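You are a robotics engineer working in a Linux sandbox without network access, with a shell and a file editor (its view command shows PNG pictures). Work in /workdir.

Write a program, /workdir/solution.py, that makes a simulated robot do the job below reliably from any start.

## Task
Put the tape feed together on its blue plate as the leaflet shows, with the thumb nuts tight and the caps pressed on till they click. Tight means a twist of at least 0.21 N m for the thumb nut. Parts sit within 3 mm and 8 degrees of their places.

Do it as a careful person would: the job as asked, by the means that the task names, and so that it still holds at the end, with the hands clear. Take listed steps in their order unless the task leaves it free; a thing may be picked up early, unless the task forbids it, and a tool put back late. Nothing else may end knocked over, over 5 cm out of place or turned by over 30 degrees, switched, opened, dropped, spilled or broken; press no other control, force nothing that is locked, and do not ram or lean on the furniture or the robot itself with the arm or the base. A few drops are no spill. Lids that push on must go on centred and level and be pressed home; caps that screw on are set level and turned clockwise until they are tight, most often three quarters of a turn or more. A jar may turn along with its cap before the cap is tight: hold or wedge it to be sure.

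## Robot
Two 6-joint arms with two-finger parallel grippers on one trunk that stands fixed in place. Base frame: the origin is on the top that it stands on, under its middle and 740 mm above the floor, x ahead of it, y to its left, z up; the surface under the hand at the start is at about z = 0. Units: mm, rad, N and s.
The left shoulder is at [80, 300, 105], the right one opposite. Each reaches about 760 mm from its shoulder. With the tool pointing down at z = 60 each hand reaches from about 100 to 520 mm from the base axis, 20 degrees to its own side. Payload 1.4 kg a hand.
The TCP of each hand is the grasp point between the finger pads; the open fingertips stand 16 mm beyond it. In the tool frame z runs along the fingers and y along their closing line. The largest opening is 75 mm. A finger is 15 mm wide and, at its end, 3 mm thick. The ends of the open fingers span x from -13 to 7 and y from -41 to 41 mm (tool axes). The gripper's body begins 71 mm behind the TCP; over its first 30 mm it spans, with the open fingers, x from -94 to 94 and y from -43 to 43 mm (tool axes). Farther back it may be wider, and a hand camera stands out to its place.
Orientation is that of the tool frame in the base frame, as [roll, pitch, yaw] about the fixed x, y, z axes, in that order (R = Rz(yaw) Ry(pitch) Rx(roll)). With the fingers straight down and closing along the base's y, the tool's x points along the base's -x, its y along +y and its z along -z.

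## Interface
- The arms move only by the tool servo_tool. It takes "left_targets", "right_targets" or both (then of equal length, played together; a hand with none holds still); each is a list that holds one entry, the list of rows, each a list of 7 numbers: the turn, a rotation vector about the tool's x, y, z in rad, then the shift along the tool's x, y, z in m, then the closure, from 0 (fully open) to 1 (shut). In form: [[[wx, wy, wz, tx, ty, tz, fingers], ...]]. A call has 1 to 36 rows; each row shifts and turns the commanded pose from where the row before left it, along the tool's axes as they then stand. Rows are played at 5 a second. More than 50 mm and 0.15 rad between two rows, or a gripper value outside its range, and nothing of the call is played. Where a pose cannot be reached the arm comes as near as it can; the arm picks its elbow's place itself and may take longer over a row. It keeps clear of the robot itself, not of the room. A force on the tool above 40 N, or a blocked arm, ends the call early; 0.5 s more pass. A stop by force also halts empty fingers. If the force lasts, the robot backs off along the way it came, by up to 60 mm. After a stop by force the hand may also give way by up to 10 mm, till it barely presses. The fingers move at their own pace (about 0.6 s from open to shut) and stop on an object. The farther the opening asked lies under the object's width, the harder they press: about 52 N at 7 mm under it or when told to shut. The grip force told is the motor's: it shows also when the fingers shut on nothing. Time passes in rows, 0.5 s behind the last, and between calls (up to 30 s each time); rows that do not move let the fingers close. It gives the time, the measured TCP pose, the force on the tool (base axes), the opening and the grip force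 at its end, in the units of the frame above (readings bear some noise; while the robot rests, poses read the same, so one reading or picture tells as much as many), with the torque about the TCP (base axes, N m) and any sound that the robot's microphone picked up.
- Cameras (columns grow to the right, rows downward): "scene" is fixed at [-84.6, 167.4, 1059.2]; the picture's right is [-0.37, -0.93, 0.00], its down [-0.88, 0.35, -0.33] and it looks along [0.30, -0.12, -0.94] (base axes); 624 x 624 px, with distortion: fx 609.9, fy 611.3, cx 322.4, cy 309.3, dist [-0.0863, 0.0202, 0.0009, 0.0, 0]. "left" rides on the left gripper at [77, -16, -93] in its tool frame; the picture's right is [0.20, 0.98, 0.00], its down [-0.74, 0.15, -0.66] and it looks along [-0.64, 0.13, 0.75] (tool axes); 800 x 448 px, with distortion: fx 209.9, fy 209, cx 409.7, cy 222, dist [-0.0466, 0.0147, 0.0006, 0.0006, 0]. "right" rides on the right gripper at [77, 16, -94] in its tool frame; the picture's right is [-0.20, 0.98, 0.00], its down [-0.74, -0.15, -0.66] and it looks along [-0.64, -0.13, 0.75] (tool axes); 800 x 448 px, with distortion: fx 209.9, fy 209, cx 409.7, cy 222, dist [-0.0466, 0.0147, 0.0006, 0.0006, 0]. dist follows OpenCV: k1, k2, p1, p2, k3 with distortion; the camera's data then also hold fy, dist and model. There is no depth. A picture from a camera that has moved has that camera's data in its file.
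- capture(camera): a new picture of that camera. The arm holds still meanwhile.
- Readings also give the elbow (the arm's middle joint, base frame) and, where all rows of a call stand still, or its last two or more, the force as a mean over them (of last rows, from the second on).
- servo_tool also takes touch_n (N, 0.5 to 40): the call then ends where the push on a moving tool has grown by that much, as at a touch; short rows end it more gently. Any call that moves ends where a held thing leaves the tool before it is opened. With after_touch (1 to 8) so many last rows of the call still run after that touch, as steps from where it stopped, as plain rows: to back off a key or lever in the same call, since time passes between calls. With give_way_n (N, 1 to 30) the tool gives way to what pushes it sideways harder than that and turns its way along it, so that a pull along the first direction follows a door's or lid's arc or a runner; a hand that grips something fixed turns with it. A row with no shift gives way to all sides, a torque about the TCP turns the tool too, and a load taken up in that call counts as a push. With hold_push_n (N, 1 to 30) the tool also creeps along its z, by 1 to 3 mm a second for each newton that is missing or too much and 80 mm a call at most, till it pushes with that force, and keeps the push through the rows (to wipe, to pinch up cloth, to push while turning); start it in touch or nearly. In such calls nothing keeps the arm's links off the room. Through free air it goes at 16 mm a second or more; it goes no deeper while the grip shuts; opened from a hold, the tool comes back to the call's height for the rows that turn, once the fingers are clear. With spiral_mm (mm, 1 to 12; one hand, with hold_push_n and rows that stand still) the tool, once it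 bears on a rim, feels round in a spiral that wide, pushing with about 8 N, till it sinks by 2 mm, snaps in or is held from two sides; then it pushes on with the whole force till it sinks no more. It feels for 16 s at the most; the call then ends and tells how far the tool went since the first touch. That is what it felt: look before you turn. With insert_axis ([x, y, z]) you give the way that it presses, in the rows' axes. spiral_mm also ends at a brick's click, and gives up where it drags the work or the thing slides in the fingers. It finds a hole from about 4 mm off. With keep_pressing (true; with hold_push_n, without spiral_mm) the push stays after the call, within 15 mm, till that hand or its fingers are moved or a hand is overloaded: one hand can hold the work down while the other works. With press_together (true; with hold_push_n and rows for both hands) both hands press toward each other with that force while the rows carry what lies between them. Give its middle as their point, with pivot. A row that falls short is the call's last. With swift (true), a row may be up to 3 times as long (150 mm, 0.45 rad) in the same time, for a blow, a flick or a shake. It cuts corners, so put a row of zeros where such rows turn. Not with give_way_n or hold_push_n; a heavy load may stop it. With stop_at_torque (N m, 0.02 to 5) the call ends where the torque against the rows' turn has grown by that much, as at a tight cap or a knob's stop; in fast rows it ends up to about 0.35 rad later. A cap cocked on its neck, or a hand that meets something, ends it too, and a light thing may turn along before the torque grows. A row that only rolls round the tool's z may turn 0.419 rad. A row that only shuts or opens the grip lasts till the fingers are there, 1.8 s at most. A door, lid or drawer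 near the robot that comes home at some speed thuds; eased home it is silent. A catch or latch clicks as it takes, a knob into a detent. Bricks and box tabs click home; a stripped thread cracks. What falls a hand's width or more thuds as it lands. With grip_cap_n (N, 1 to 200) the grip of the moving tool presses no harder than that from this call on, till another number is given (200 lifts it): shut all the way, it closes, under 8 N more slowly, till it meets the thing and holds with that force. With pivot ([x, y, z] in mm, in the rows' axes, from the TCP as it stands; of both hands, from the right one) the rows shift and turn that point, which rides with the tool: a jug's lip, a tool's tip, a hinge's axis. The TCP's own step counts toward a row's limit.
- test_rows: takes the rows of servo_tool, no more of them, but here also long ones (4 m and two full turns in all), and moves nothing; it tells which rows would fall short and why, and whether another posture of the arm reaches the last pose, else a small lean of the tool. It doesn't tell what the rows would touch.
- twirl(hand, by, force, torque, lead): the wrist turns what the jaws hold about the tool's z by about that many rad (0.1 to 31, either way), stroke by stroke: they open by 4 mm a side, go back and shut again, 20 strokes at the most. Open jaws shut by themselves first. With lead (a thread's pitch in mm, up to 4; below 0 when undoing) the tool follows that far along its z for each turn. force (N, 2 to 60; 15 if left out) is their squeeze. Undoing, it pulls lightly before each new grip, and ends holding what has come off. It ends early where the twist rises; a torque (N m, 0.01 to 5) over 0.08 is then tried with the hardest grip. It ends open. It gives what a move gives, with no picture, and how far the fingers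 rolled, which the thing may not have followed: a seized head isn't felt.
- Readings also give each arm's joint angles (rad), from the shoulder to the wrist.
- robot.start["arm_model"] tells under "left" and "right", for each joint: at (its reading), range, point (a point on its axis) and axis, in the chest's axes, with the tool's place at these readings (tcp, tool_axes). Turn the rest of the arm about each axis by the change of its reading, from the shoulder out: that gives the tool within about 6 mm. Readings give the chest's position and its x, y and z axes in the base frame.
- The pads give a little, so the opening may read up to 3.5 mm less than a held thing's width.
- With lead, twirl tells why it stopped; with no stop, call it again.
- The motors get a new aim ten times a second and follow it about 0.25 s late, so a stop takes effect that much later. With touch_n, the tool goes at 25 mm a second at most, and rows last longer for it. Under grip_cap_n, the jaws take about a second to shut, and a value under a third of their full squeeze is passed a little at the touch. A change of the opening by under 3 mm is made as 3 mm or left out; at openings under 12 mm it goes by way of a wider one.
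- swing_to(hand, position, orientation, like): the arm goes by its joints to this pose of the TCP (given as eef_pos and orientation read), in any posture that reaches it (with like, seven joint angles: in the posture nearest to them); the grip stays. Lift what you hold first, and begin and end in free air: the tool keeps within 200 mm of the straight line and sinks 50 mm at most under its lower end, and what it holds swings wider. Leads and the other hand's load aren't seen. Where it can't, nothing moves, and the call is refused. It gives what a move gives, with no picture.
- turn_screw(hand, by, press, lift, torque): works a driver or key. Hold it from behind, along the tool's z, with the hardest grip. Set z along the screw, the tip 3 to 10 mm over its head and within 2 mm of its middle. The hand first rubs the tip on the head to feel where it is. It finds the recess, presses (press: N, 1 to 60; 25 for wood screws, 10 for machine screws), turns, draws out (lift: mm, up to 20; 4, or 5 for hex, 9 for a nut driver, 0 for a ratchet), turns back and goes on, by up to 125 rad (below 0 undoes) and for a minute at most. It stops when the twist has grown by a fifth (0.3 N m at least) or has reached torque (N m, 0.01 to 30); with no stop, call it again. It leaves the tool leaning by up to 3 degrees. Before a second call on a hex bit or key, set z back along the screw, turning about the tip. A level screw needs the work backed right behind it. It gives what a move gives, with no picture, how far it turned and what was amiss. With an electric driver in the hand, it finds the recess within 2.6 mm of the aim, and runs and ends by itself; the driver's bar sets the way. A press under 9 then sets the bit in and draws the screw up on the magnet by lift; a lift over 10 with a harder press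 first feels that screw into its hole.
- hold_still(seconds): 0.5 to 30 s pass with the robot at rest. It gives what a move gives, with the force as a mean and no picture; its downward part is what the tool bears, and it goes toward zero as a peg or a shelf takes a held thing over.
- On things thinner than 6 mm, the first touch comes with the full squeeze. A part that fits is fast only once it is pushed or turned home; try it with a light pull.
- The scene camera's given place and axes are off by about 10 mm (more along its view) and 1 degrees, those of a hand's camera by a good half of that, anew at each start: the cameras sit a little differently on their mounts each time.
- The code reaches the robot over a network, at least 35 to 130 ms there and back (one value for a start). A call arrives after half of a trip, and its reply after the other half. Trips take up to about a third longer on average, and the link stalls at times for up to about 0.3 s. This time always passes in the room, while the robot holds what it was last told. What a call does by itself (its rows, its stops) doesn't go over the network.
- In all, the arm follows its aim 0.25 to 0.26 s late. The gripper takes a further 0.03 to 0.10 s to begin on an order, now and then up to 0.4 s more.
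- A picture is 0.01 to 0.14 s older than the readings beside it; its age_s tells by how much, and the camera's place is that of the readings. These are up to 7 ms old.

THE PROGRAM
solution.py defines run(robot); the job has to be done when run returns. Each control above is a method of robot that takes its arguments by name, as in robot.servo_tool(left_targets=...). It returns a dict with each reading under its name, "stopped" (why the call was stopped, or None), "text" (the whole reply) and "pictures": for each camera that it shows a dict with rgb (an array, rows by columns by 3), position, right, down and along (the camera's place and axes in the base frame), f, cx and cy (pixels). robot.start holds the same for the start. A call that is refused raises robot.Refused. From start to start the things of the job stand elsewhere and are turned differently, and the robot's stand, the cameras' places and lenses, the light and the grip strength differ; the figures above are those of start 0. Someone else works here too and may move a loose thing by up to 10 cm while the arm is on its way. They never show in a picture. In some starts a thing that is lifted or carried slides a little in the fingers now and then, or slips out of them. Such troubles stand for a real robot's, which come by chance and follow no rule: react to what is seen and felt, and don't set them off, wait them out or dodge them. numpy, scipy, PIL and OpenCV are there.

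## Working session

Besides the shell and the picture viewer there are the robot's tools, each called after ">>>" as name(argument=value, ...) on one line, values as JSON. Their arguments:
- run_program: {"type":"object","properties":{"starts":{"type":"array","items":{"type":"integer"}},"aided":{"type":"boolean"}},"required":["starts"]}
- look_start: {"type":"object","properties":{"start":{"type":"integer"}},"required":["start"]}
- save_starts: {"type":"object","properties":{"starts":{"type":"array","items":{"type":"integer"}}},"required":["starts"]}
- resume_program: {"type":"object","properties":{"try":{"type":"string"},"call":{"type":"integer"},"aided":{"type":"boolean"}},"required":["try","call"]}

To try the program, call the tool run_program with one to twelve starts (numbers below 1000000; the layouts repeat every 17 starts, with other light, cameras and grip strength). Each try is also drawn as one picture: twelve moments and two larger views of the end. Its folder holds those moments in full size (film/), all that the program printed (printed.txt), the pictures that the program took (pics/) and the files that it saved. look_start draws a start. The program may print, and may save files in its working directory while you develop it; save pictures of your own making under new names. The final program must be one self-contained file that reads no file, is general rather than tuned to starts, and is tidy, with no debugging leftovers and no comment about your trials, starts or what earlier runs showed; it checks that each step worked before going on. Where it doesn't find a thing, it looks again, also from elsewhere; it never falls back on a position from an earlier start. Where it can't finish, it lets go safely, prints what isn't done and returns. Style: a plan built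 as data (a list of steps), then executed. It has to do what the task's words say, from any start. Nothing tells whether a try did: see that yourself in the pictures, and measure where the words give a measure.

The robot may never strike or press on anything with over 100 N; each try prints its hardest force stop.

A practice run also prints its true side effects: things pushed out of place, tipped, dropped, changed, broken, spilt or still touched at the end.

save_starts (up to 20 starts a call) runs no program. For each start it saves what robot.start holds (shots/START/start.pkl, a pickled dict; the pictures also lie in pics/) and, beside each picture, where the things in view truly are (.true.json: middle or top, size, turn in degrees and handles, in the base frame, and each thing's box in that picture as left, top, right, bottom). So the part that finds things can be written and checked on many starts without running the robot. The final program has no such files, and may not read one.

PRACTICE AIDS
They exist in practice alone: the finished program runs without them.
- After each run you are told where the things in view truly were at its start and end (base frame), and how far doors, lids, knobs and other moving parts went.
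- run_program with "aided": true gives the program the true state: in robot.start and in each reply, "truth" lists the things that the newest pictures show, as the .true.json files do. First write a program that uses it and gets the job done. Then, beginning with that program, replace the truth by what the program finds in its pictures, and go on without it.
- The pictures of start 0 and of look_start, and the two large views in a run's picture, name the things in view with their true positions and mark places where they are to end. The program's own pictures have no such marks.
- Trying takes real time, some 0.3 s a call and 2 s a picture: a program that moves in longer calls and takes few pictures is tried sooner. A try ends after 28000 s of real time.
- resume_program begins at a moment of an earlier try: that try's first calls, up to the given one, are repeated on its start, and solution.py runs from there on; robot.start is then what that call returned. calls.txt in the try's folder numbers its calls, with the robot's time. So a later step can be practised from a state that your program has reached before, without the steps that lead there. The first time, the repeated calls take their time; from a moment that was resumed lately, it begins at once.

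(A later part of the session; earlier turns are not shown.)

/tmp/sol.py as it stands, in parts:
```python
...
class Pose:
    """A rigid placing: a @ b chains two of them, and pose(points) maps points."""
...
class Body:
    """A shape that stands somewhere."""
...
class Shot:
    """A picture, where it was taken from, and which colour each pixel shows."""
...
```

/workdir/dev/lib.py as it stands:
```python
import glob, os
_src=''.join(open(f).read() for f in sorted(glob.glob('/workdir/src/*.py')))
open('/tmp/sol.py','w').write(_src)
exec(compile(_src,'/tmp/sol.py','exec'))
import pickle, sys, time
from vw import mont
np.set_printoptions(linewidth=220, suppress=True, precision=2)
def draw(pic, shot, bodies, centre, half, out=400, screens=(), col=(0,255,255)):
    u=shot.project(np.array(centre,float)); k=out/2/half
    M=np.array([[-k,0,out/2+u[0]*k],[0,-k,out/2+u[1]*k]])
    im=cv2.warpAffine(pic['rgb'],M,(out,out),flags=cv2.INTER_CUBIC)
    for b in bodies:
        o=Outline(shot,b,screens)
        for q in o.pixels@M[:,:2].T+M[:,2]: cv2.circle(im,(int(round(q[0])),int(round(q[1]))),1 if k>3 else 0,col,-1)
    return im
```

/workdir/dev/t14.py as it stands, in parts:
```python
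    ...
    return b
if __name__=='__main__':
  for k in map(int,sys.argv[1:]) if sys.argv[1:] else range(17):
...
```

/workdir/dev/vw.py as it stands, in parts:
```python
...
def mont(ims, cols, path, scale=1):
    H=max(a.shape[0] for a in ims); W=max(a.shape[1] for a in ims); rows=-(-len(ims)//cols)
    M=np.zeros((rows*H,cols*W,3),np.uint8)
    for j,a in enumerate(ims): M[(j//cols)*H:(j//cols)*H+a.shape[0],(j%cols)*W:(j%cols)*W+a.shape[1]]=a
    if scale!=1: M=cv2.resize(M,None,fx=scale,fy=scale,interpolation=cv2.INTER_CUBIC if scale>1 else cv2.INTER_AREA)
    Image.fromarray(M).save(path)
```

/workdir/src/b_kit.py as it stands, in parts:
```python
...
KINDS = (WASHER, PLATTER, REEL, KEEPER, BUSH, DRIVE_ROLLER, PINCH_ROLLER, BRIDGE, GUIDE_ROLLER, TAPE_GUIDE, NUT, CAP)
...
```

>>> run_program(starts=[0,3])

```text
start 0: the program ran to its end; ended at 470 s after 392 calls; force stops 0; side effects: none; picture: runs/015_start0/film.png
truly, at the start (base frame, mm): brake washer middle [114.0, 108.0, 4.0], turned 109.0 degrees; reel platter middle [285.0, 305.0, 12.0], turned 174.0 degrees; small tape reel middle [453.0, 189.0, 10.0], turned 50.0 degrees; keeper disc middle [464.0, 294.0, 8.0], turned -148.0 degrees; roller bush middle [260.0, -160.0, 5.0], turned 135.0 degrees; roller bush middle [111.0, 37.0, 5.0], turned -130.0 degrees; drive roller middle [477.0, -39.0, 11.0], turned -42.0 degrees; pinch roller middle [417.0, -405.0, 11.0], turned -48.0 degrees; roller bridge middle [239.0, -259.0, 5.0], turned -94.0 degrees; guide roller middle [214.0, 27.0, 12.0], turned 155.0 degrees; guide roller middle [425.0, -146.0, 12.0], turned 112.0 degrees; tape guide middle [495.0, -343.0, 20.0], turned -175.0 degrees; thumb nut middle [340.0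, -162.0, 8.0], turned 16.0 degrees; thumb nut middle [479.0, -277.0, 8.0], turned -10.0 degrees; thumb nut middle [191.0, -109.0, 8.0], turned 74.0 degrees; post cap middle [215.0, -201.0, 8.0], turned -176.0 degrees
truly, at the end (base frame, mm): reel platter middle [380.0, 101.0, 32.0], turned 141.0 degrees; small tape reel middle [379.0, 100.0, 33.0], turned 4.0 degrees; keeper disc middle [464.0, 294.0, 8.0], turned -148.0 degrees; drive roller middle [337.0, -46.0, 33.0], turned -1.0 degrees; pinch roller middle [393.0, -46.0, 33.0], turned 6.0 degrees; roller bridge middle [366.0, -46.0, 50.0], turned -90.0 degrees; guide roller middle [409.0, 8.0, 32.0], turned 148.0 degrees; guide roller middle [317.0, 38.0, 32.0], turned 79.0 degrees; tape guide middle [495.0, -343.0, 20.0], turned -175.0 degrees; thumb nut middle [340.0, -162.0, 8.0], turned 16.0 degrees; thumb nut middle [479.0, -277.0, 8.0], turned -10.0 degrees; thumb nut middle [191.0, -109.0, 8.0], turned 74.0 degrees; post cap middle [215.0, -201.0, 8.0], turned -176.0 degrees; post cap middle [436.0, -224.0, 8.0], turned 96.0 degrees; white mailer left inner wall middle [110.0, -601.0, 2.0], turned to 0.0 degrees (shut 90.0, open 0.0); white mailer left wall top middle [110.0, -635.0, 2.0], turned to 0.0 degrees (shut 90.0, open 0.0)
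truly, parts that move: white mailer left inner wall turns from 90 (shut) to 0 (open) degrees: 0 at the start, 0 to 0 on the way, 0 at the end; white mailer left wall top turns from 90 (shut) to 0 (open) degrees: 0 at the start, 0 to 0 on the way, 0 at the end
Stopped: the bridge is not home. Not done: bridge on the axles; keeper on the spindle; tape guide on the pins; cap on the far guide post; cap on the near guide post; thumb nut on the spindle; thumb nut on the far axle; thumb nut on the near axle.

start 3: the program ran to its end; ended at 553 s after 472 calls; force stops 3, the hardest at 40 N; side effects: none; picture: runs/015_start3/film.png
truly, at the start (base frame, mm): brake washer middle [465.0, 323.0, 4.0], turned 92.0 degrees; reel platter middle [340.0, 235.0, 12.0], turned -90.0 degrees; small tape reel middle [486.0, 73.0, 10.0], turned -11.0 degrees; keeper disc middle [203.0, 241.0, 8.0], turned 171.0 degrees; roller bush middle [276.0, -360.0, 5.0], turned 36.0 degrees; roller bush middle [364.0, -182.0, 5.0], turned 89.0 degrees; drive roller middle [198.0, -25.0, 11.0], turned -7.0 degrees; pinch roller middle [455.0, -312.0, 11.0], turned 171.0 degrees; roller bridge middle [448.0, -147.0, 5.0], turned 91.0 degrees; guide roller middle [190.0, 38.0, 12.0], turned -103.0 degrees; guide roller middle [242.0, -252.0, 12.0], turned -162.0 degrees; tape guide middle [203.0, -112.0, 20.0], turned 45.0 degrees; thumb nut middle [459.0, -87.0, 8.0], turned -133.0 degrees; thumb nut middle [494.0, 262.0, 8.0], turned 110.0 degrees; thumb nut middle [469.0, 180.0, 8.0], turned -76.0 degrees; post cap middle [361.0, -249.0, 8.0], turned 53.0 degrees
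truly, at the end (base frame, mm): reel platter middle [380.0, 100.0, 32.0], turned -108.0 degrees; small tape reel middle [380.0, 99.0, 33.0], turned -47.0 degrees; keeper disc middle [203.0, 241.0, 8.0], turned 171.0 degrees; drive roller middle [337.0, -46.0, 33.0], turned -75.0 degrees; pinch roller middle [392.0, -46.0, 33.0], turned -149.0 degrees; roller bridge middle [448.0, -147.0, 5.0], turned 91.0 degrees; guide roller middle [409.0, 8.0, 32.0], turned -93.0 degrees; guide roller middle [317.0, 38.0, 32.0], turned -95.0 degrees; tape guide middle [203.0, -112.0, 20.0], turned 45.0 degrees; thumb nut middle [459.0, -87.0, 8.0], turned -133.0 degrees; thumb nut middle [494.0, 262.0, 8.0], turned 110.0 degrees; thumb nut middle [469.0, 180.0, 8.0], turned -76.0 degrees; post cap middle [361.0, -249.0, 8.0], turned 53.0 degrees; post cap middle [98.0, -123.0, 8.0], turned -35.0 degrees; white mailer left inner wall middle [110.0, -601.0, 2.0], turned to 0.0 degrees (shut 90.0, open 0.0); purple sample box middle [235.0, -575.0, 9.0], turned 0.0 degrees
truly, parts that move: white mailer left inner wall turns from 90 (shut) to 0 (open) degrees: 0 at the start, 0 to 0 on the way, 0 at the end
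brake washer on the spindle: the brake washer does not sit in the fingers as it should
guide roller on the far guide post: a pose is out of reach
guide roller on the far guide post: the guide roller is not where it was seen before
guide roller on the near guide post: the fingers did not shut on the guide roller as they should
guide roller on the near guide post: the fingers did not shut on the guide roller as they should
Stopped: the reel is not home. Not done: reel on the platter; bridge on the axles; keeper on the spindle; tape guide on the pins; cap on the far guide post; cap on the near guide post; thumb nut on the spindle; thumb nut on the far axle; thumb nut on the near axle.
```

```bash
cd /workdir && grep -v '^ *[0-9]* *\. ' runs/015_start0/log.txt | cut -c1-230 | head -75
```

```text
     0       fit plate sup 0.84 col 0.99 sh 1.00 moved [ 2.9  3.6 -4.1  0.   0.3 -0.1]
     0       fit plate sup 0.64 col 1.00 sh 1.00 moved [ 5.5  3.7 -5.6 -0.2  3.2 -0.2]
     6     shot 0 cal
     6       fit plate sup 0.89 col 0.85 sh 0.95 moved [ 4.2 21.3 -7.4  2.   2.4  1. ]
     6       fit plate sup 0.87 col 0.88 sh 0.95 moved [ 4.3 21.3 -7.5  2.   2.4  1. ]
     6       fit plate sup 0.88 col 0.77 sh 0.94 moved [ 4.3 21.3 -7.5  2.   2.4  1. ]
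     6       fit plate sup 0.88 col 0.77 sh 0.94 moved [ 4.3 21.3 -7.5  2.   2.4  1. ]
     9     shot 1 cal
     9       fit plate sup 0.91 col 0.92 sh 0.96 moved [-1.3 -1.6 -0.5  0.1  0.1 -0.3]
     9       fit plate sup 0.92 col 0.92 sh 0.96 moved [-1.3 -1.6 -0.6  0.1  0.1 -0.3]
     9       fit plate sup 0.92 col 0.92 sh 0.96 moved [-1.3 -1.6 -0.6  0.1  0.1 -0.3]
     9       fit plate sup 0.92 col 0.92 sh 0.96 moved [-1.3 -1.6 -0.6  0.1  0.1 -0.3]
    12     shot 2 cal
    12       fit plate sup 0.88 col 0.67 sh 0.69 moved [-1.9 -1.8 -0.4 -0.1  0.1 -0.2]
    12       fit plate sup 0.68 col 0.85 sh 0.68 moved [-1.1 -2.  -0.7 -0.2  0.4 -0.7]
    12       fit plate sup 0.88 col 0.67 sh 0.69 moved [-1.9 -1.8 -0.4 -0.1  0.1 -0.2]
    12       fit plate sup 0.88 col 0.67 sh 0.69 moved [-1.9 -1.8 -0.4 -0.1  0.2 -0.2]
    15     shot 3 cal
    15       fit plate sup 0.91 col 0.93 sh 0.91 moved [-0.6 -0.9  0.2 -0.2 -0.2 -0.1]
    18     shot 4 cal
    18       fit plate sup 0.83 col 0.68 sh 1.00 moved [ 1.6  1.9 -1.9  0.3  0.1  0.3]
    22     shot 5 cal
    22       fit plate sup 0.89 col 0.92 sh 0.95 moved [-0.2 -1.   0.2 -0.1 -0.3 -0.2]
    25     shot 6 cal
    25       fit plate sup 0.83 col 0.87 sh 1.00 moved [ 0.   0.5 -0.3  0.  -0.   0.4]
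    29     shot 7 cal
    29       fit plate sup 0.90 col 0.95 sh 0.92 moved [-0.7 -0.4 -0.1 -0.  -0.1 -0.2]
    39     shot 8 cal
    39       fit plate sup 0.84 col 0.90 sh 0.97 moved [ -9.  -16.3  -6.1  -2.5   1.4  -2.7]
    39       fit plate sup 0.84 col 0.90 sh 0.97 moved [ -9.  -16.3  -6.2  -2.5   1.4  -2.6]
    39       fit plate sup 0.85 col 0.90 sh 0.97 moved [ -9.  -16.3  -6.2  -2.6   1.4  -2.7]
    39       fit plate sup 0.85 col 0.90 sh 0.97 moved [ -9.  -16.3  -6.2  -2.6   1.4  -2.7]
    42     shot 9 cal
    42       fit plate sup 0.82 col 0.91 sh 0.94 moved [-1.2  1.9  0.7  0.1 -0.3  0.2]
    42       fit plate sup 0.82 col 0.91 sh 0.94 moved [-1.2  2.   0.6  0.1 -0.3  0.2]
    42       fit plate sup 0.83 col 0.91 sh 0.94 moved [-1.2  2.   0.7  0.1 -0.3  0.2]
    42       fit plate sup 0.83 col 0.91 sh 0.94 moved [-1.2  2.   0.7  0.1 -0.3  0.2]
    45     shot 10 cal
    45       fit plate sup 0.84 col 0.74 sh 0.78 moved [-0.6 -1.  -1.  -0.3  0.2  0.2]
    45       fit plate sup 0.83 col 0.74 sh 0.78 moved [-0.6 -1.  -1.  -0.3  0.2  0.3]
    45       fit plate sup 0.84 col 0.74 sh 0.78 moved [-0.6 -1.  -1.  -0.3  0.2  0.2]
    45       fit plate sup 0.84 col 0.74 sh 0.78 moved [-0.6 -1.  -1.  -0.3  0.2  0.2]
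    48     shot 11 cal
    48       fit plate sup 0.88 col 0.87 sh 0.97 moved [-0.9  0.1 -0.3  0.2  0.3 -0.1]
    51     shot 12 cal
    51       fit plate sup 0.87 col 0.73 sh 1.00 moved [ 1.  -0.5 -1.2 -0.2  0.2 -0.2]
    54     shot 13 cal
    54       fit plate sup 0.83 col 0.94 sh 0.95 moved [-0.7  0.4 -0.4  0.2  0.2  0.1]
    58     shot 14 cal
    58       fit plate sup 0.85 col 0.89 sh 0.99 moved [-1.8  1.6  0.4  0.  -0.1 -0.1]
    62     shot 15 cal
    62       fit plate sup 0.88 col 0.94 sh 0.94 moved [-0.3  0.7  1.8  0.1 -0.6 -0. ]
    68       fit plate sup 0.84 col 1.00 sh 1.00 moved [-15.2  -1.4  -4.7  -0.    0.4  -0. ]
    68    take_in brake washer 126,108 1.00 | bush 273,-162 1.00 | bridge 252,-262 1.00 | guide roller 441,-149 1.00 | drive roller 494,-41 0.98 | cap 451,-227 0.98 | guide roller 227,25 0.96 | thumb nut 354,-165 0.94 | thumb nut 
    68    take_in brake washer 126,108 1.00 | bridge 252,-262 1.00 | drive roller 494,-41 1.00 | guide roller 441,-149 1.00 | cap 451,-227 1.00 | keeper 481,296 0.98 | platter 300,307 0.97 | guide roller 227,25 0.96 | thumb nut 35
    68 plate [379.1  18.8   0. ] yaw 0.00 cal [ 0.  -0.2 -0.8 -2.3 -0.1 -0.6  0.3 -0.2  0.3 -0.1  0.7  6.5  6.  -0.   0.2  0.3 -0.7 -0.4 -0.4 -2.1 -1.7 -3.1  0.4 -0.2  0.5  0.1  1.4 -2.5  6.6 -0.5 -0.3  0.4 18.1  4.8  0. ]
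    68 leaflet (array([ 188., -224.,    0.]), array([388., 134., 270.]))
    68 STEP 0 bush on the far axle
    68    allowed_move -> cost 1.3 right lean 0.24 grip(24,0) from [ 272.9 -162.3    0. ] yaw 0.57 score 0.95 to [406.5 -47.5  12. ] yaw 0.63 final True
    78     shot 16 0:pick_up
    78    take_in cap 451,-226 1.00 | bush 273,-161 0.97 | thumb nut 203,-110 0.91 | cap 228,-202 0.90 | bridge 244,-260 0.70 | thumb nut 354,-164 0.56
    82     shot 17 0:pick_up
    82       fit bush sup 0.95 col 1.00 sh 1.00 moved [ 0.3  0.5 -0.  -0.   0.  -3.4]
    83    take_hold off [-0.9 -0.   0.2] op 22.4 51.3
    84     shot 18 0:pick_up
    84       fit bush sup 0.92 col 1.00 sh 0.76 moved [ 0.4  0.  -0.2 -0.4  0.5  0. ]
    84    pick_up -> None
    88     shot 19 0:thread_on
    88       fit bush sup 0.88 col 1.00 sh 0.76 moved [ 0.2  0.1 -0.2  0.2 -0.5  0.1]
    88       fit plate sup 0.83 col 0.92 sh 0.98 moved [-2.5  1.1 -1.  -0.1  0.4  0.4]
    98    lower -> 0.21
    98    thread_on -> [404.9 -46.3  11. ] yaw 0.64
   101     shot 20 0:height_on_post
   101       fit plate sup 0.82 col 0.89 sh 0.96 moved [0.6 0.7 0.5 0.1 0.1 0. ]
   101       fit bush sup 0.89 col 1.00 sh 0.77 moved [ 0.7 -1.3  2.1  0.4 -0.2 -0. ]
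```

```bash
cd /workdir && grep -v '^ *[0-9]* *\. ' runs/015_start0/log.txt | grep -E 'STEP|height_on|lower|thread_on|take_hold|!!|>>' | cut -c1-150 | tail -75
```

```text
   132    height_on_post -> 1.06
   132 STEP 2 brake washer on the spindle
   150    take_hold off [ 0.  -0.5 -0.5] op 38.4 13.2
   155     shot 29 2:thread_on
   166    lower -> -0.53
   166    thread_on -> [393.7 100.9  11.2] yaw -0.54
   168     shot 30 2:height_on_post
   168    height_on_post -> 0.73
   168 STEP 3 platter on the spindle
   180    take_hold off [-2.1  0.6  1.5] op 23.2 51.3
   185     shot 34 3:thread_on
   194    lower -> 0.34
   194    thread_on -> [393.8 101.3  19.7] yaw -0.54
   196     shot 35 3:height_on_post
   196    height_on_post -> -0.16
   196 STEP 4 pinch roller on the far axle
   212    take_hold off [-0.9 -1.6 -1.4] op 50.0 42.5
   217     shot 39 4:thread_on
   225    lower -> 0.27
   225    thread_on -> [405.  -45.6  21.4] yaw 0.64
   228     shot 40 4:height_on_post
   228    height_on_post -> 0.96
   228 STEP 5 drive roller on the near axle
   238    take_hold off [-2.  -1.3  0.3] op 49.8 52.3
   242     shot 44 5:thread_on
   253    lower -> -0.39
   253    thread_on -> [351.3 -45.   22.3] yaw 0.44
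   255     shot 45 5:height_on_post
   255    height_on_post -> -0.32
   255 STEP 6 guide roller on the far guide post
   277    take_hold off [-2.1 -0.9 -1.3] op 30.8 41.8
   282     shot 49 6:thread_on
   289    lower -> 33.47
   290     shot 50 6:thread_on
   297    lower -> -0.09
   297    thread_on -> [422.9   7.8  20.5] yaw 0.97
   300     shot 51 6:height_on_post
   300    height_on_post -> -0.24
   300 STEP 7 guide roller on the near guide post
   329    take_hold off [ 0.1  2.4 -1. ] op 30.8 42.4
   335     shot 58 7:thread_on
   341    lower -> 0.29
   341    thread_on -> [330.9  37.4  21.2] yaw 0.90
   343     shot 59 7:height_on_post
   343    height_on_post -> -1.88
   343 STEP 8 reel on the platter
   361    take_hold off [1.5 2.  1.7] op 56.8 51.9
   365     shot 63 8:thread_on
   378    lower -> 0.72
   378    thread_on -> [392.7  98.8  23.3] yaw -0.54
   381     shot 64 8:height_on_post
   381    height_on_post -> 1.43
   381 STEP 9 bridge on the axles
   413    take_hold off [ 0.3 -2.5  0.5] op 25.2 43.8
   418     shot 73 9:thread_on
   426    lower -> 0.43
   426    thread_on -> [377.9 -46.4  44.1] yaw 0.01
   428     shot 74 9:height_on_post
   428    height_on_post -> 2.91
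   435    take_hold off [-1.4 -0.5 -0.3] op 25.0 51.2
   436    lower -> 1.17
   438     shot 75 9:height_on_post
   438    height_on_post -> 2.82
   444    take_hold off [-0.5  0.6  0.6] op 25.2 42.1
   445    lower -> 1.25
   447     shot 76 9:height_on_post
   447    height_on_post -> 2.67
   452    take_hold off [-0.7 -0.  -1. ] op 25.2 41.9
   454    lower -> 0.82
   456     shot 77 9:height_on_post
   456    height_on_post -> 2.68
   461    take_hold off [0.2 0.6 1.6] op 25.2 41.9
   462    lower -> 1.09
   464     shot 78 9:height_on_post
   464    height_on_post -> 2.64
```

```bash
cd /workdir && grep -v '^ *[0-9]* *\. ' runs/015_start3/log.txt | grep -E 'STEP|height_on_post ->|lower|thread_on ->|take_hold|!!|>>|plate \[|allowed' | cut -c1-190 | tail -105
```

```text
    68 plate [368.4   8.6   0. ] yaw -0.02 cal [  2.    0.2  -0.5  -1.9   1.3   3.5   0.1  -0.1   0.4  -0.6  -3.9  -1.2  -1.6   0.4   0.1   0.3  -0.2   0.4  -0.7   1.7   3.5  -5.5   0.1  -0.
    68 STEP 0 bush on the far axle
    68    allowed_move -> cost 1.1 right lean 0.12 grip(24,0) from [ 364.2 -194.2   -0. ] yaw 0.33 score 0.92 to [394.5 -58.2  12. ] yaw 0.90 final True
    84    take_hold off [-1.6 -2.1  0.8] op 22.6 49.7
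   100    lower -> -0.37
   100    thread_on -> [393.5 -58.4  11.7] yaw 0.90
   102    height_on_post -> 0.42
   102 STEP 1 bush on the near axle
   102    allowed_move -> cost 0.7 right lean 0.00 grip(24,0) from [ 272.6 -371.9   -0. ] yaw -0.33 score 0.92 to [339.5 -57.9  12. ] yaw 1.25 final True
   112    take_hold off [-0.7 -2.6  0.2] op 22.6 48.9
   128    lower -> 0.88
   128    thread_on -> [338.9 -57.4  12. ] yaw 1.26
   130    height_on_post -> -0.20
   130 STEP 2 brake washer on the spindle
   137    allowed_move -> cost 0.7 left lean 0.12 grip(40,0) from [475.1 313.2  -0. ] yaw 0.03 score 1.00 to [384.6  88.3  12. ] yaw -0.58 final True
   147    take_hold off [-1.3  0.4  0.3] op 38.1 15.4
   148    pick_up !! Mishap('the brake washer does not sit in the fingers as it should')
   157    lower -> -0.74
   159    allowed_move -> cost 0.4 left lean 0.12 grip(40,0) from [365.2 325.1  -0.7] yaw 0.08 score 1.00 to [384.6  88.3  12. ] yaw -0.58 final True
   167    take_hold off [-1.1  1.8  0.2] op 38.2 13.6
   182    lower -> 0.69
   182    thread_on -> [385.2  89.3  10.7] yaw -0.58
   185    height_on_post -> 1.30
   185 STEP 3 platter on the spindle
   185    allowed_move -> cost 0.4 left lean 0.12 grip(24,0) from [346.8 226.   -0. ] yaw -0.25 score 0.98 to [384.9  88.6  20. ] yaw -0.58 final True
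   196    take_hold off [-0.8  0.1  2.1] op 23.1 49.5
   212    lower -> -0.51
   212    thread_on -> [384.4  88.5  19.5] yaw -0.58
   214    height_on_post -> 0.51
   214 STEP 4 pinch roller on the far axle
   221    allowed_move -> cost 0.7 right lean 0.12 grip(51,0) from [ 454.9 -330.6   -0.2] yaw -0.08 score 0.98 to [393.9 -58.7  22. ] yaw 0.63 final True
   230    take_hold off [-2.1 -1.1  0.2] op 49.8 40.6
   241    lower -> 19.80
   252    lower -> 0.70
   252    thread_on -> [392.9 -57.9  20.6] yaw 0.63
   254    height_on_post -> 1.67
   254 STEP 5 drive roller on the near axle
   254    allowed_move -> cost 0.5 right lean 0.00 grip(51,0) from [199.2 -34.5   0. ] yaw 1.09 score 0.99 to [339.4 -57.7  22. ] yaw -0.10 final True
   266    take_hold off [-0.5 -1.1  2.9] op 49.2 49.6
   282    lower -> 0.68
   282    thread_on -> [337.8 -57.2  21.7] yaw -0.09
   285    height_on_post -> 1.30
   285 STEP 6 guide roller on the far guide post
   285    allowed_move -> cost 0.9 right lean 0.12 grip(32,0) from [193.2  28.9  -0. ] yaw 1.19 score 0.94 to [413.1  -4.8  20. ] yaw 0.70 final True
   301    take_hold off [ 1.2  2.7 -0.9] op 30.5 50.9
   302    thread_on !! Mishap('a pose is out of reach')
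   314    lower -> 0.71
   319    height_on_post -> None
   322    height_on_post -> None
   326    height_on_post -> None
   326    allowed_move -> cost 0.9 right lean 0.24 grip(32,0) from [ 338.  -398.3    0.7] yaw -0.34 score 1.00 to [413.1  -4.5  20. ] yaw 0.97 final True
   333    pick_up !! Mishap('the guide roller is not where it was seen before')
   334    allowed_move -> cost 1.2 right lean 0.24 grip(32,0) from [ 331.8 -496.9    0. ] yaw -0.63 score 0.82 to [413.1  -4.5  20. ] yaw 0.97 final True
   345    take_hold off [-0.9 -4.3 -1.2] op 30.8 49.4
   359    lower -> 32.13
   368    lower -> 0.70
   368    thread_on -> [412.   -4.2  19.7] yaw 0.97
   371    height_on_post -> 0.76
   371 STEP 7 guide roller on the near guide post
   371    allowed_move -> cost 0.7 right lean 0.12 grip(32,0) from [ 237.1 -266.1   -0.1] yaw 0.19 score 0.82 to [320.3  27.3  20. ] yaw 0.90 final True
   386     >> stopped in row 1 (right hand): the force on the tool passed its limit at 40 N (the readings are from after the stop); the commanded pose is now the measured one ['stopped in ro
   386    take_hold off [ 1.6 -4.7 -2.3] op 39.4 0.2
   386    pick_up !! Mishap('the fingers did not shut on the guide roller as they should')
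   393    allowed_move -> cost 0.8 right lean 0.12 grip(32,0) from [ 240.1 -266.1   -0. ] yaw -0.08 score 0.99 to [320.3  27.3  20. ] yaw 0.90 final True
   411     >> stopped in row 1 (right hand): the force on the tool passed its limit at 40 N (the readings are from after the stop); the commanded pose is now the measured one ['stopped in ro
   411    take_hold off [ 2.9 -7.9 -2.7] op 43.9 0.0
   411    pick_up !! Mishap('the fingers did not shut on the guide roller as they should')
   417    allowed_move -> cost 1.0 right lean 0.12 grip(32,0) from [ 241.4 -269.9   -0. ] yaw -0.38 score 0.99 to [320.3  27.3  20. ] yaw 0.90 final True
   434     >> stopped in row 1 (right hand): the force on the tool passed its limit at 40 N (the readings are from after the stop); the commanded pose is now the measured one ['stopped in ro
   434    take_hold off [ 1.5 -4.2 -2.7] op 30.8 39.0
   446    lower -> 32.45
   454    lower -> 0.06
   454    thread_on -> [320.7  26.7  20.8] yaw 0.89
   457    height_on_post -> -1.03
   457 STEP 8 reel on the platter
   464    allowed_move -> cost 1.4 left lean 0.24 grip(57.5,0) from [492.   60.6   0. ] yaw 0.03 score 0.95 to [385.1  88.4  23. ] yaw -0.58 final True
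   479    take_hold off [0.5 1.5 0.7] op 55.3 49.5
   498    lower -> 0.15
   498    thread_on -> [383.6  86.9  22.8] yaw -0.58
   501    height_on_post -> 2.49
   510    take_hold off [0.7 0.5 1.3] op 55.2 48.6
   512    lower -> 0.30
   514    height_on_post -> 2.52
   522    take_hold off [-1.4 -0.3  1.2] op 55.2 48.8
   523    lower -> 0.84
   526    height_on_post -> 2.47
   531    take_hold off [-1.1  0.6  1.4] op 55.2 49.6
   533    lower -> 1.10
   535    height_on_post -> 2.74
   543    take_hold off [-1.1  0.4  1.4] op 55.2 48.6
   544    lower -> 1.56
   546    height_on_post -> 2.97
```

```bash
cd /workdir && cat > dev/sv.py <<'EOF'
import sys; sys.path.insert(0,'dev')
from lib import *
KB={k.name:k for k in KINDS}
def show(run,pats,half=90,out=400,cols=4,path='v/a.png',idx=None,over=True):
    L=pickle.load(open(f'runs/{run}/shots.pkl','rb')); ims=[]
    for i,e in enumerate(L):
        if (idx is None and any(p in e['tag'] for p in pats)) or (idx is not None and i in idx):
            S=Shot(e['pic'],Pose(*e['cam'])); T=Pose(*e['tool']); B=[]
            if e['load'] and over: B.append(Body(KB[e['load'][0]],T@Pose(*e['load'][1:])))
            im=draw(e['pic'],S,B,T([0,0,25]),half,out)
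            cv2.putText(im,'%d %s %.0f'%(i,e['tag'],e['t']),(4,16),0,0.5,(255,255,0)); ims.append(im)
    mont(ims,cols,path)
if __name__=='__main__':
    a=sys.argv[2:]
    half=int(a.pop(0)[1:]) if a[0][0]=='h' and a[0][1:].isdigit() else 80
    over=not (a[0]=='n' and a.pop(0))
    show(sys.argv[1],a,half,idx=[int(x) for x in a] if a[0].isdigit() else None,over=over)
EOF
grep -E 'shot' runs/015_start0/log.txt | sed -n '46,76p' | awk '{printf "%s:%s ", $3,$4}'; python dev/sv.py 015_start0 h70 52 53 54 55 56 65 66 67 68 69 70 74
```

```text
45:5:height_on_post 46:6:pick_up 47:6:pick_up 48:6:pick_up 49:6:thread_on 50:6:thread_on 51:6:height_on_post 52:7:search 53:7:search 54:7:search 55:7:pick_up 56:7:pick_up 57:7:pick_up 58:7:thread_on 59:7:height_on_post 60:8:pick_up 61:8:pick_up 62:8:pick_up 63:8:thread_on 64:8:height_on_post 65:9:search 66:9:search 67:9:search 68:9:search 69:9:search 70:9:pick_up 71:9:pick_up 72:9:pick_up 73:9:thread_on 74:9:height_on_post 75:9:height_on_post 
```

View /workdir/v/a.png

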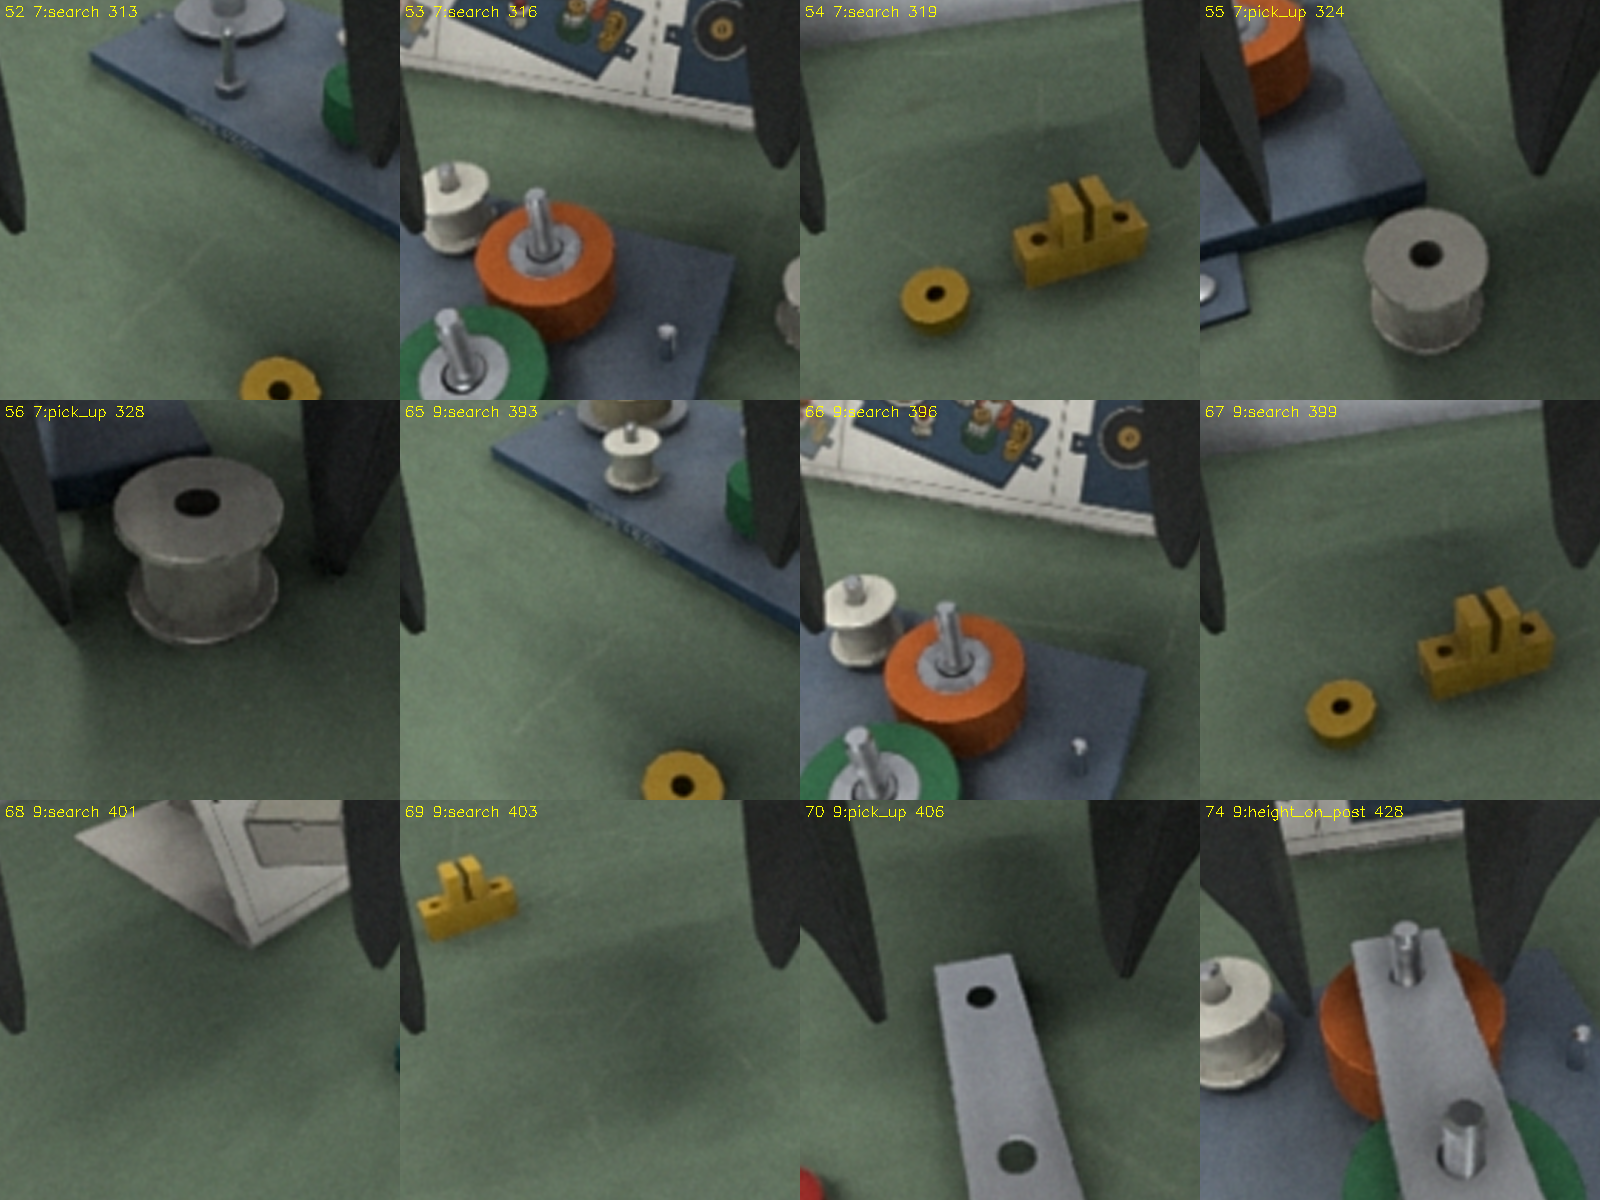

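```bash
cd /workdir && awk '$1>=285 && $1<=303' runs/015_start3/log.txt | cut -c1-200; echo; awk '$1>=371 && $1<=394' runs/015_start3/log.txt | cut -c1-260;  awk '$1>=146 && $1<=149' runs/015_start3/log.txt | cut -c1-200 | head -12; grep -c . runs/015_start3/calls.txt; awk '$2>=370 && $2<=390' runs/015_start3/calls.txt | head -5; head -3 runs/015_start3/calls.txt
```

```text
   285     shot 49 5:height_on_post
   285       fit plate sup 0.86 col 0.90 sh 0.79 moved [-0.   1.2  0.4  0.1 -0.2  0.1]
   285       fit drive roller sup 0.98 col 1.00 sh 0.94 moved [ 0.7 -0.4  1.3 -0.1 -0.7 -0. ]
   285    height_on_post -> 1.30
   285 STEP 6 guide roller on the far guide post
   285    allowed_move -> cost 0.9 right lean 0.12 grip(32,0) from [193.2  28.9  -0. ] yaw 1.19 score 0.94 to [413.1  -4.8  20. ] yaw 0.70 final True
   289     shot 50 6:pick_up
   289    take_in guide roller 194,32 0.69
   297     shot 51 6:pick_up
   297       fit guide roller sup 0.72 col 0.83 sh 1.00 moved [-2.4  1.5 -0.4 -0.   0.   2.6]
   301    take_hold off [ 1.2  2.7 -0.9] op 30.5 50.9
   302     shot 52 6:pick_up
   302       fit guide roller sup 0.81 col 0.43 sh 0.87 moved [-0.6 -1.7  1.4  1.5  0.1 -0.1]
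   302    pick_up -> None
   302    thread_on !! Mishap('a pose is out of reach')
   303       . 1 p [-173.3   34.9   71.1] yaw 1.21 lag [ 0.8  2.9 -3.7] F [0.8, 0.6, -1.1] T [0.04, -0.01, 0.04] op 30.4 49.2

   371     shot 62 6:height_on_post
   371       fit plate sup 0.85 col 0.83 sh 0.69 moved [ 0.3  2.3  0.3  0.3 -0.2  0. ]
   371       fit guide roller sup 0.84 col 1.00 sh 0.96 moved [ 0.8 -0.3  0.8 -0.4  0.1 -0. ]
   371    height_on_post -> 0.76
   371 STEP 7 guide roller on the near guide post
   371    allowed_move -> cost 0.7 right lean 0.12 grip(32,0) from [ 237.1 -266.1   -0.1] yaw 0.19 score 0.82 to [320.3  27.3  20. ] yaw 0.90 final True
   375     shot 63 7:pick_up
   375    take_in cap 361,-266 1.00 | guide roller 241,-266 0.91 | tape guide 204,-123 0.86
   383     shot 64 7:pick_up
   383       fit guide roller sup 0.80 col 0.89 sh 1.00 moved [ 0.3  1.6 -0.6  0.   0.1  1.9]
   386     >> stopped in row 1 (right hand): the force on the tool passed its limit at 40 N (the readings are from after the stop); the commanded pose is now the measured one ['stopped in row 1 (right hand): the force on the tool passed its limit at 40 N (the 
   386    take_hold off [ 1.6 -4.7 -2.3] op 39.4 0.2
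   386    pick_up !! Mishap('the fingers did not shut on the guide roller as they should')
   388       . 1 p [-123.1 -282.1   19. ] yaw 0.22 lag [ 0.2 -2.1  0. ] F [-0.7, -2.1, 11.9] T [0.17, 0.09, 0.03] op 44.1 0.1
   389       . 3 p [-120.2 -278.3   67.3] yaw 0.22 lag [ 3.   1.5 -3.8] F [-0.3, -0.2, -1.0] T [-0.04, -0.06, 0.01] op 44.4 0.0
   389    recover -> None
   393    take_in bridge 449,-161 1.00 | guide roller 240,-266 0.99 | keeper 208,234 0.97 | tape guide 202,-122 0.97 | reel 492,61 0.96 | thumb nut 504,251 0.95 | thumb nut 477,169 0.93 | cap 97,-131 0.92 | cap 359,-262 0.89 | thumb nut 462,-101 0.81 | bridge 
   393    search -> None
   393    allowed_move -> cost 0.8 right lean 0.12 grip(32,0) from [ 240.1 -266.1   -0. ] yaw -0.08 score 0.99 to [320.3  27.3  20. ] yaw 0.90 final True
   147    take_hold off [-1.3  0.4  0.3] op 38.1 15.4
   148     shot 28 2:pick_up
   148       fit brake washer sup 0.69 col 1.00 sh 0.85 moved [ 1.1 -0.1  0.1  0.3  3.7 -0.2]
   148       fit brake washer sup 0.68 col 1.00 sh 0.88 moved [ 1.2 -0.3  0.2  0.1  3.6 -0.1]
   148       fit brake washer sup 0.68 col 1.00 sh 0.88 moved [ 1.2 -0.3  0.2  0.1  3.6 -0.1]
   148    pick_up !! Mishap('the brake washer does not sit in the fingers as it should')
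472
308 370.6 s servo_tool
309 370.6 s capture
310 372.0 s test_rows
311 375.4 s servo_tool
312 375.5 s capture
1 3.7 s servo_tool
2 5.9 s servo_tool
3 6.0 s capture
```

```bash
cd /workdir && awk '$1>=236 && $1<=253' runs/015_start3/log.txt | cut -c1-170; for r in 015_start0 015_start3; do grep -E 'fit ' runs/$r/log.txt | awk '{k=$3; if($4!="sup")k=$3$4; for(i=1;i<NF;i++) if($i=="sup"){s[k]=s[k]" "$(i+1)}} END{for(k in s) if(k!="plate") print k, s[k]}'; done
```

```text
   237       . 2 p [ 29.5 -68.5  88.8] yaw 0.65 lag [-1.6 -0.3  1.6] F [0.6, 0.7, 1.7] T [-0.02, 0.07, -0.02] op 49.8 41.0
   238       . 2 p [ 28.7 -67.1  82.1] yaw 0.65 lag [-1.1 -0.5  0.8] F [0.8, 0.4, 0.5] T [-0.02, 0.05, 0.0] op 49.8 40.7
   239       . 2 p [ 27.5 -67.1  72. ] yaw 0.65 lag [-1.7 -0.6  0.7] F [1.4, 0.4, 0.5] T [0.0, 0.04, 0.01] op 49.8 40.6
   240       . 2 p [ 28.1 -68.6  65.8] yaw 0.65 lag [-1.8 -2.3  4.4] F [2.5, 1.6, 8.0] T [-0.02, 0.06, 0.04] op 49.8 41.5
   241       . 3 p [ 26.7 -68.   62.8] yaw 0.65 lag [-3.3 -3.5 11.4] F [-0.4, -1.3, 21.9] T [-0.01, 0.04, 0.02] op 49.8 40.1
   241    lower -> 19.80
   243     shot 43 4:thread_on
   243       fit pinch roller sup 0.93 col 1.00 sh 0.93 moved [ 0.2  0.2  0.3  0.8 -0.9 -0. ]
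   243       fit plate sup 0.82 col 0.88 sh 0.66 moved [-1.   1.1 -1.5 -0.1  0.3 -0. ]
   249       . 2 p [ 26.3 -64.5  59.2] yaw 0.64 lag [-2.  -0.2  0.2] F [2.3, 1.0, 0.3] T [0.04, 0.05, -0.02] op 49.7 40.5
   250       . 2 p [ 28.  -64.6  55.5] yaw 0.64 lag [-1.2 -0.1  2.6] F [0.7, 0.7, 0.2] T [0.0, 0.04, -0.03] op 49.7 40.7
   251       . 3 p [ 26.6 -64.7  45.2] yaw 0.65 lag [-1.5 -0.1  2.3] F [-1.3, 0.8, 0.5] T [-0.02, 0.05, -0.03] op 49.7 40.6
   252       . 2 p [ 26.7 -64.5  42.1] yaw 0.65 lag [-1.9  0.2  5. ] F [-1.1, -0.3, 6.1] T [-0.04, -0.03, -0.04] op 49.7 40.6
   252    lower -> 0.70
   252    thread_on -> [392.9 -57.9  20.6] yaw 0.63
brakewasher  0.89 0.96 0.98 0.99
platter  0.89 0.91 0.91 0.94
bush  0.95 0.92 0.88 0.89 0.84 0.92 0.89 0.96
reel  0.61 0.95 0.89 0.93
bridge  1.00 0.96 0.94 0.98 0.97 0.98 0.99 0.97
driveroller  0.91 0.96 0.93 0.95
pinchroller  0.98 0.97 0.97 0.97
guideroller  0.67 0.84 0.85 0.84 0.80 0.67 0.85 0.81 0.80
brakewasher  0.85 0.69 0.68 0.68 0.95 0.75 0.71 0.97
platter  0.57 0.87 0.82 0.86
bush  0.91 0.96 0.95 0.92 0.88 0.98 0.94 0.96
reel  0.72 0.84 0.85 0.85 0.79 0.84 0.81 0.86
driveroller  0.98 0.97 0.97 0.98
pinchroller  0.97 0.95 0.91 0.93 0.97
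guideroller  0.72 0.81 0.18 0.23 0.16 0.14 0.14 0.10 0.19 0.21 0.21 0.21 0.20 0.14 0.16 0.22 0.18 0.19 0.14 0.15 0.83 0.82 0.91 0.87 0.84 0.80 0.78 0.78 0.87 0.92 0.93 0.88
```

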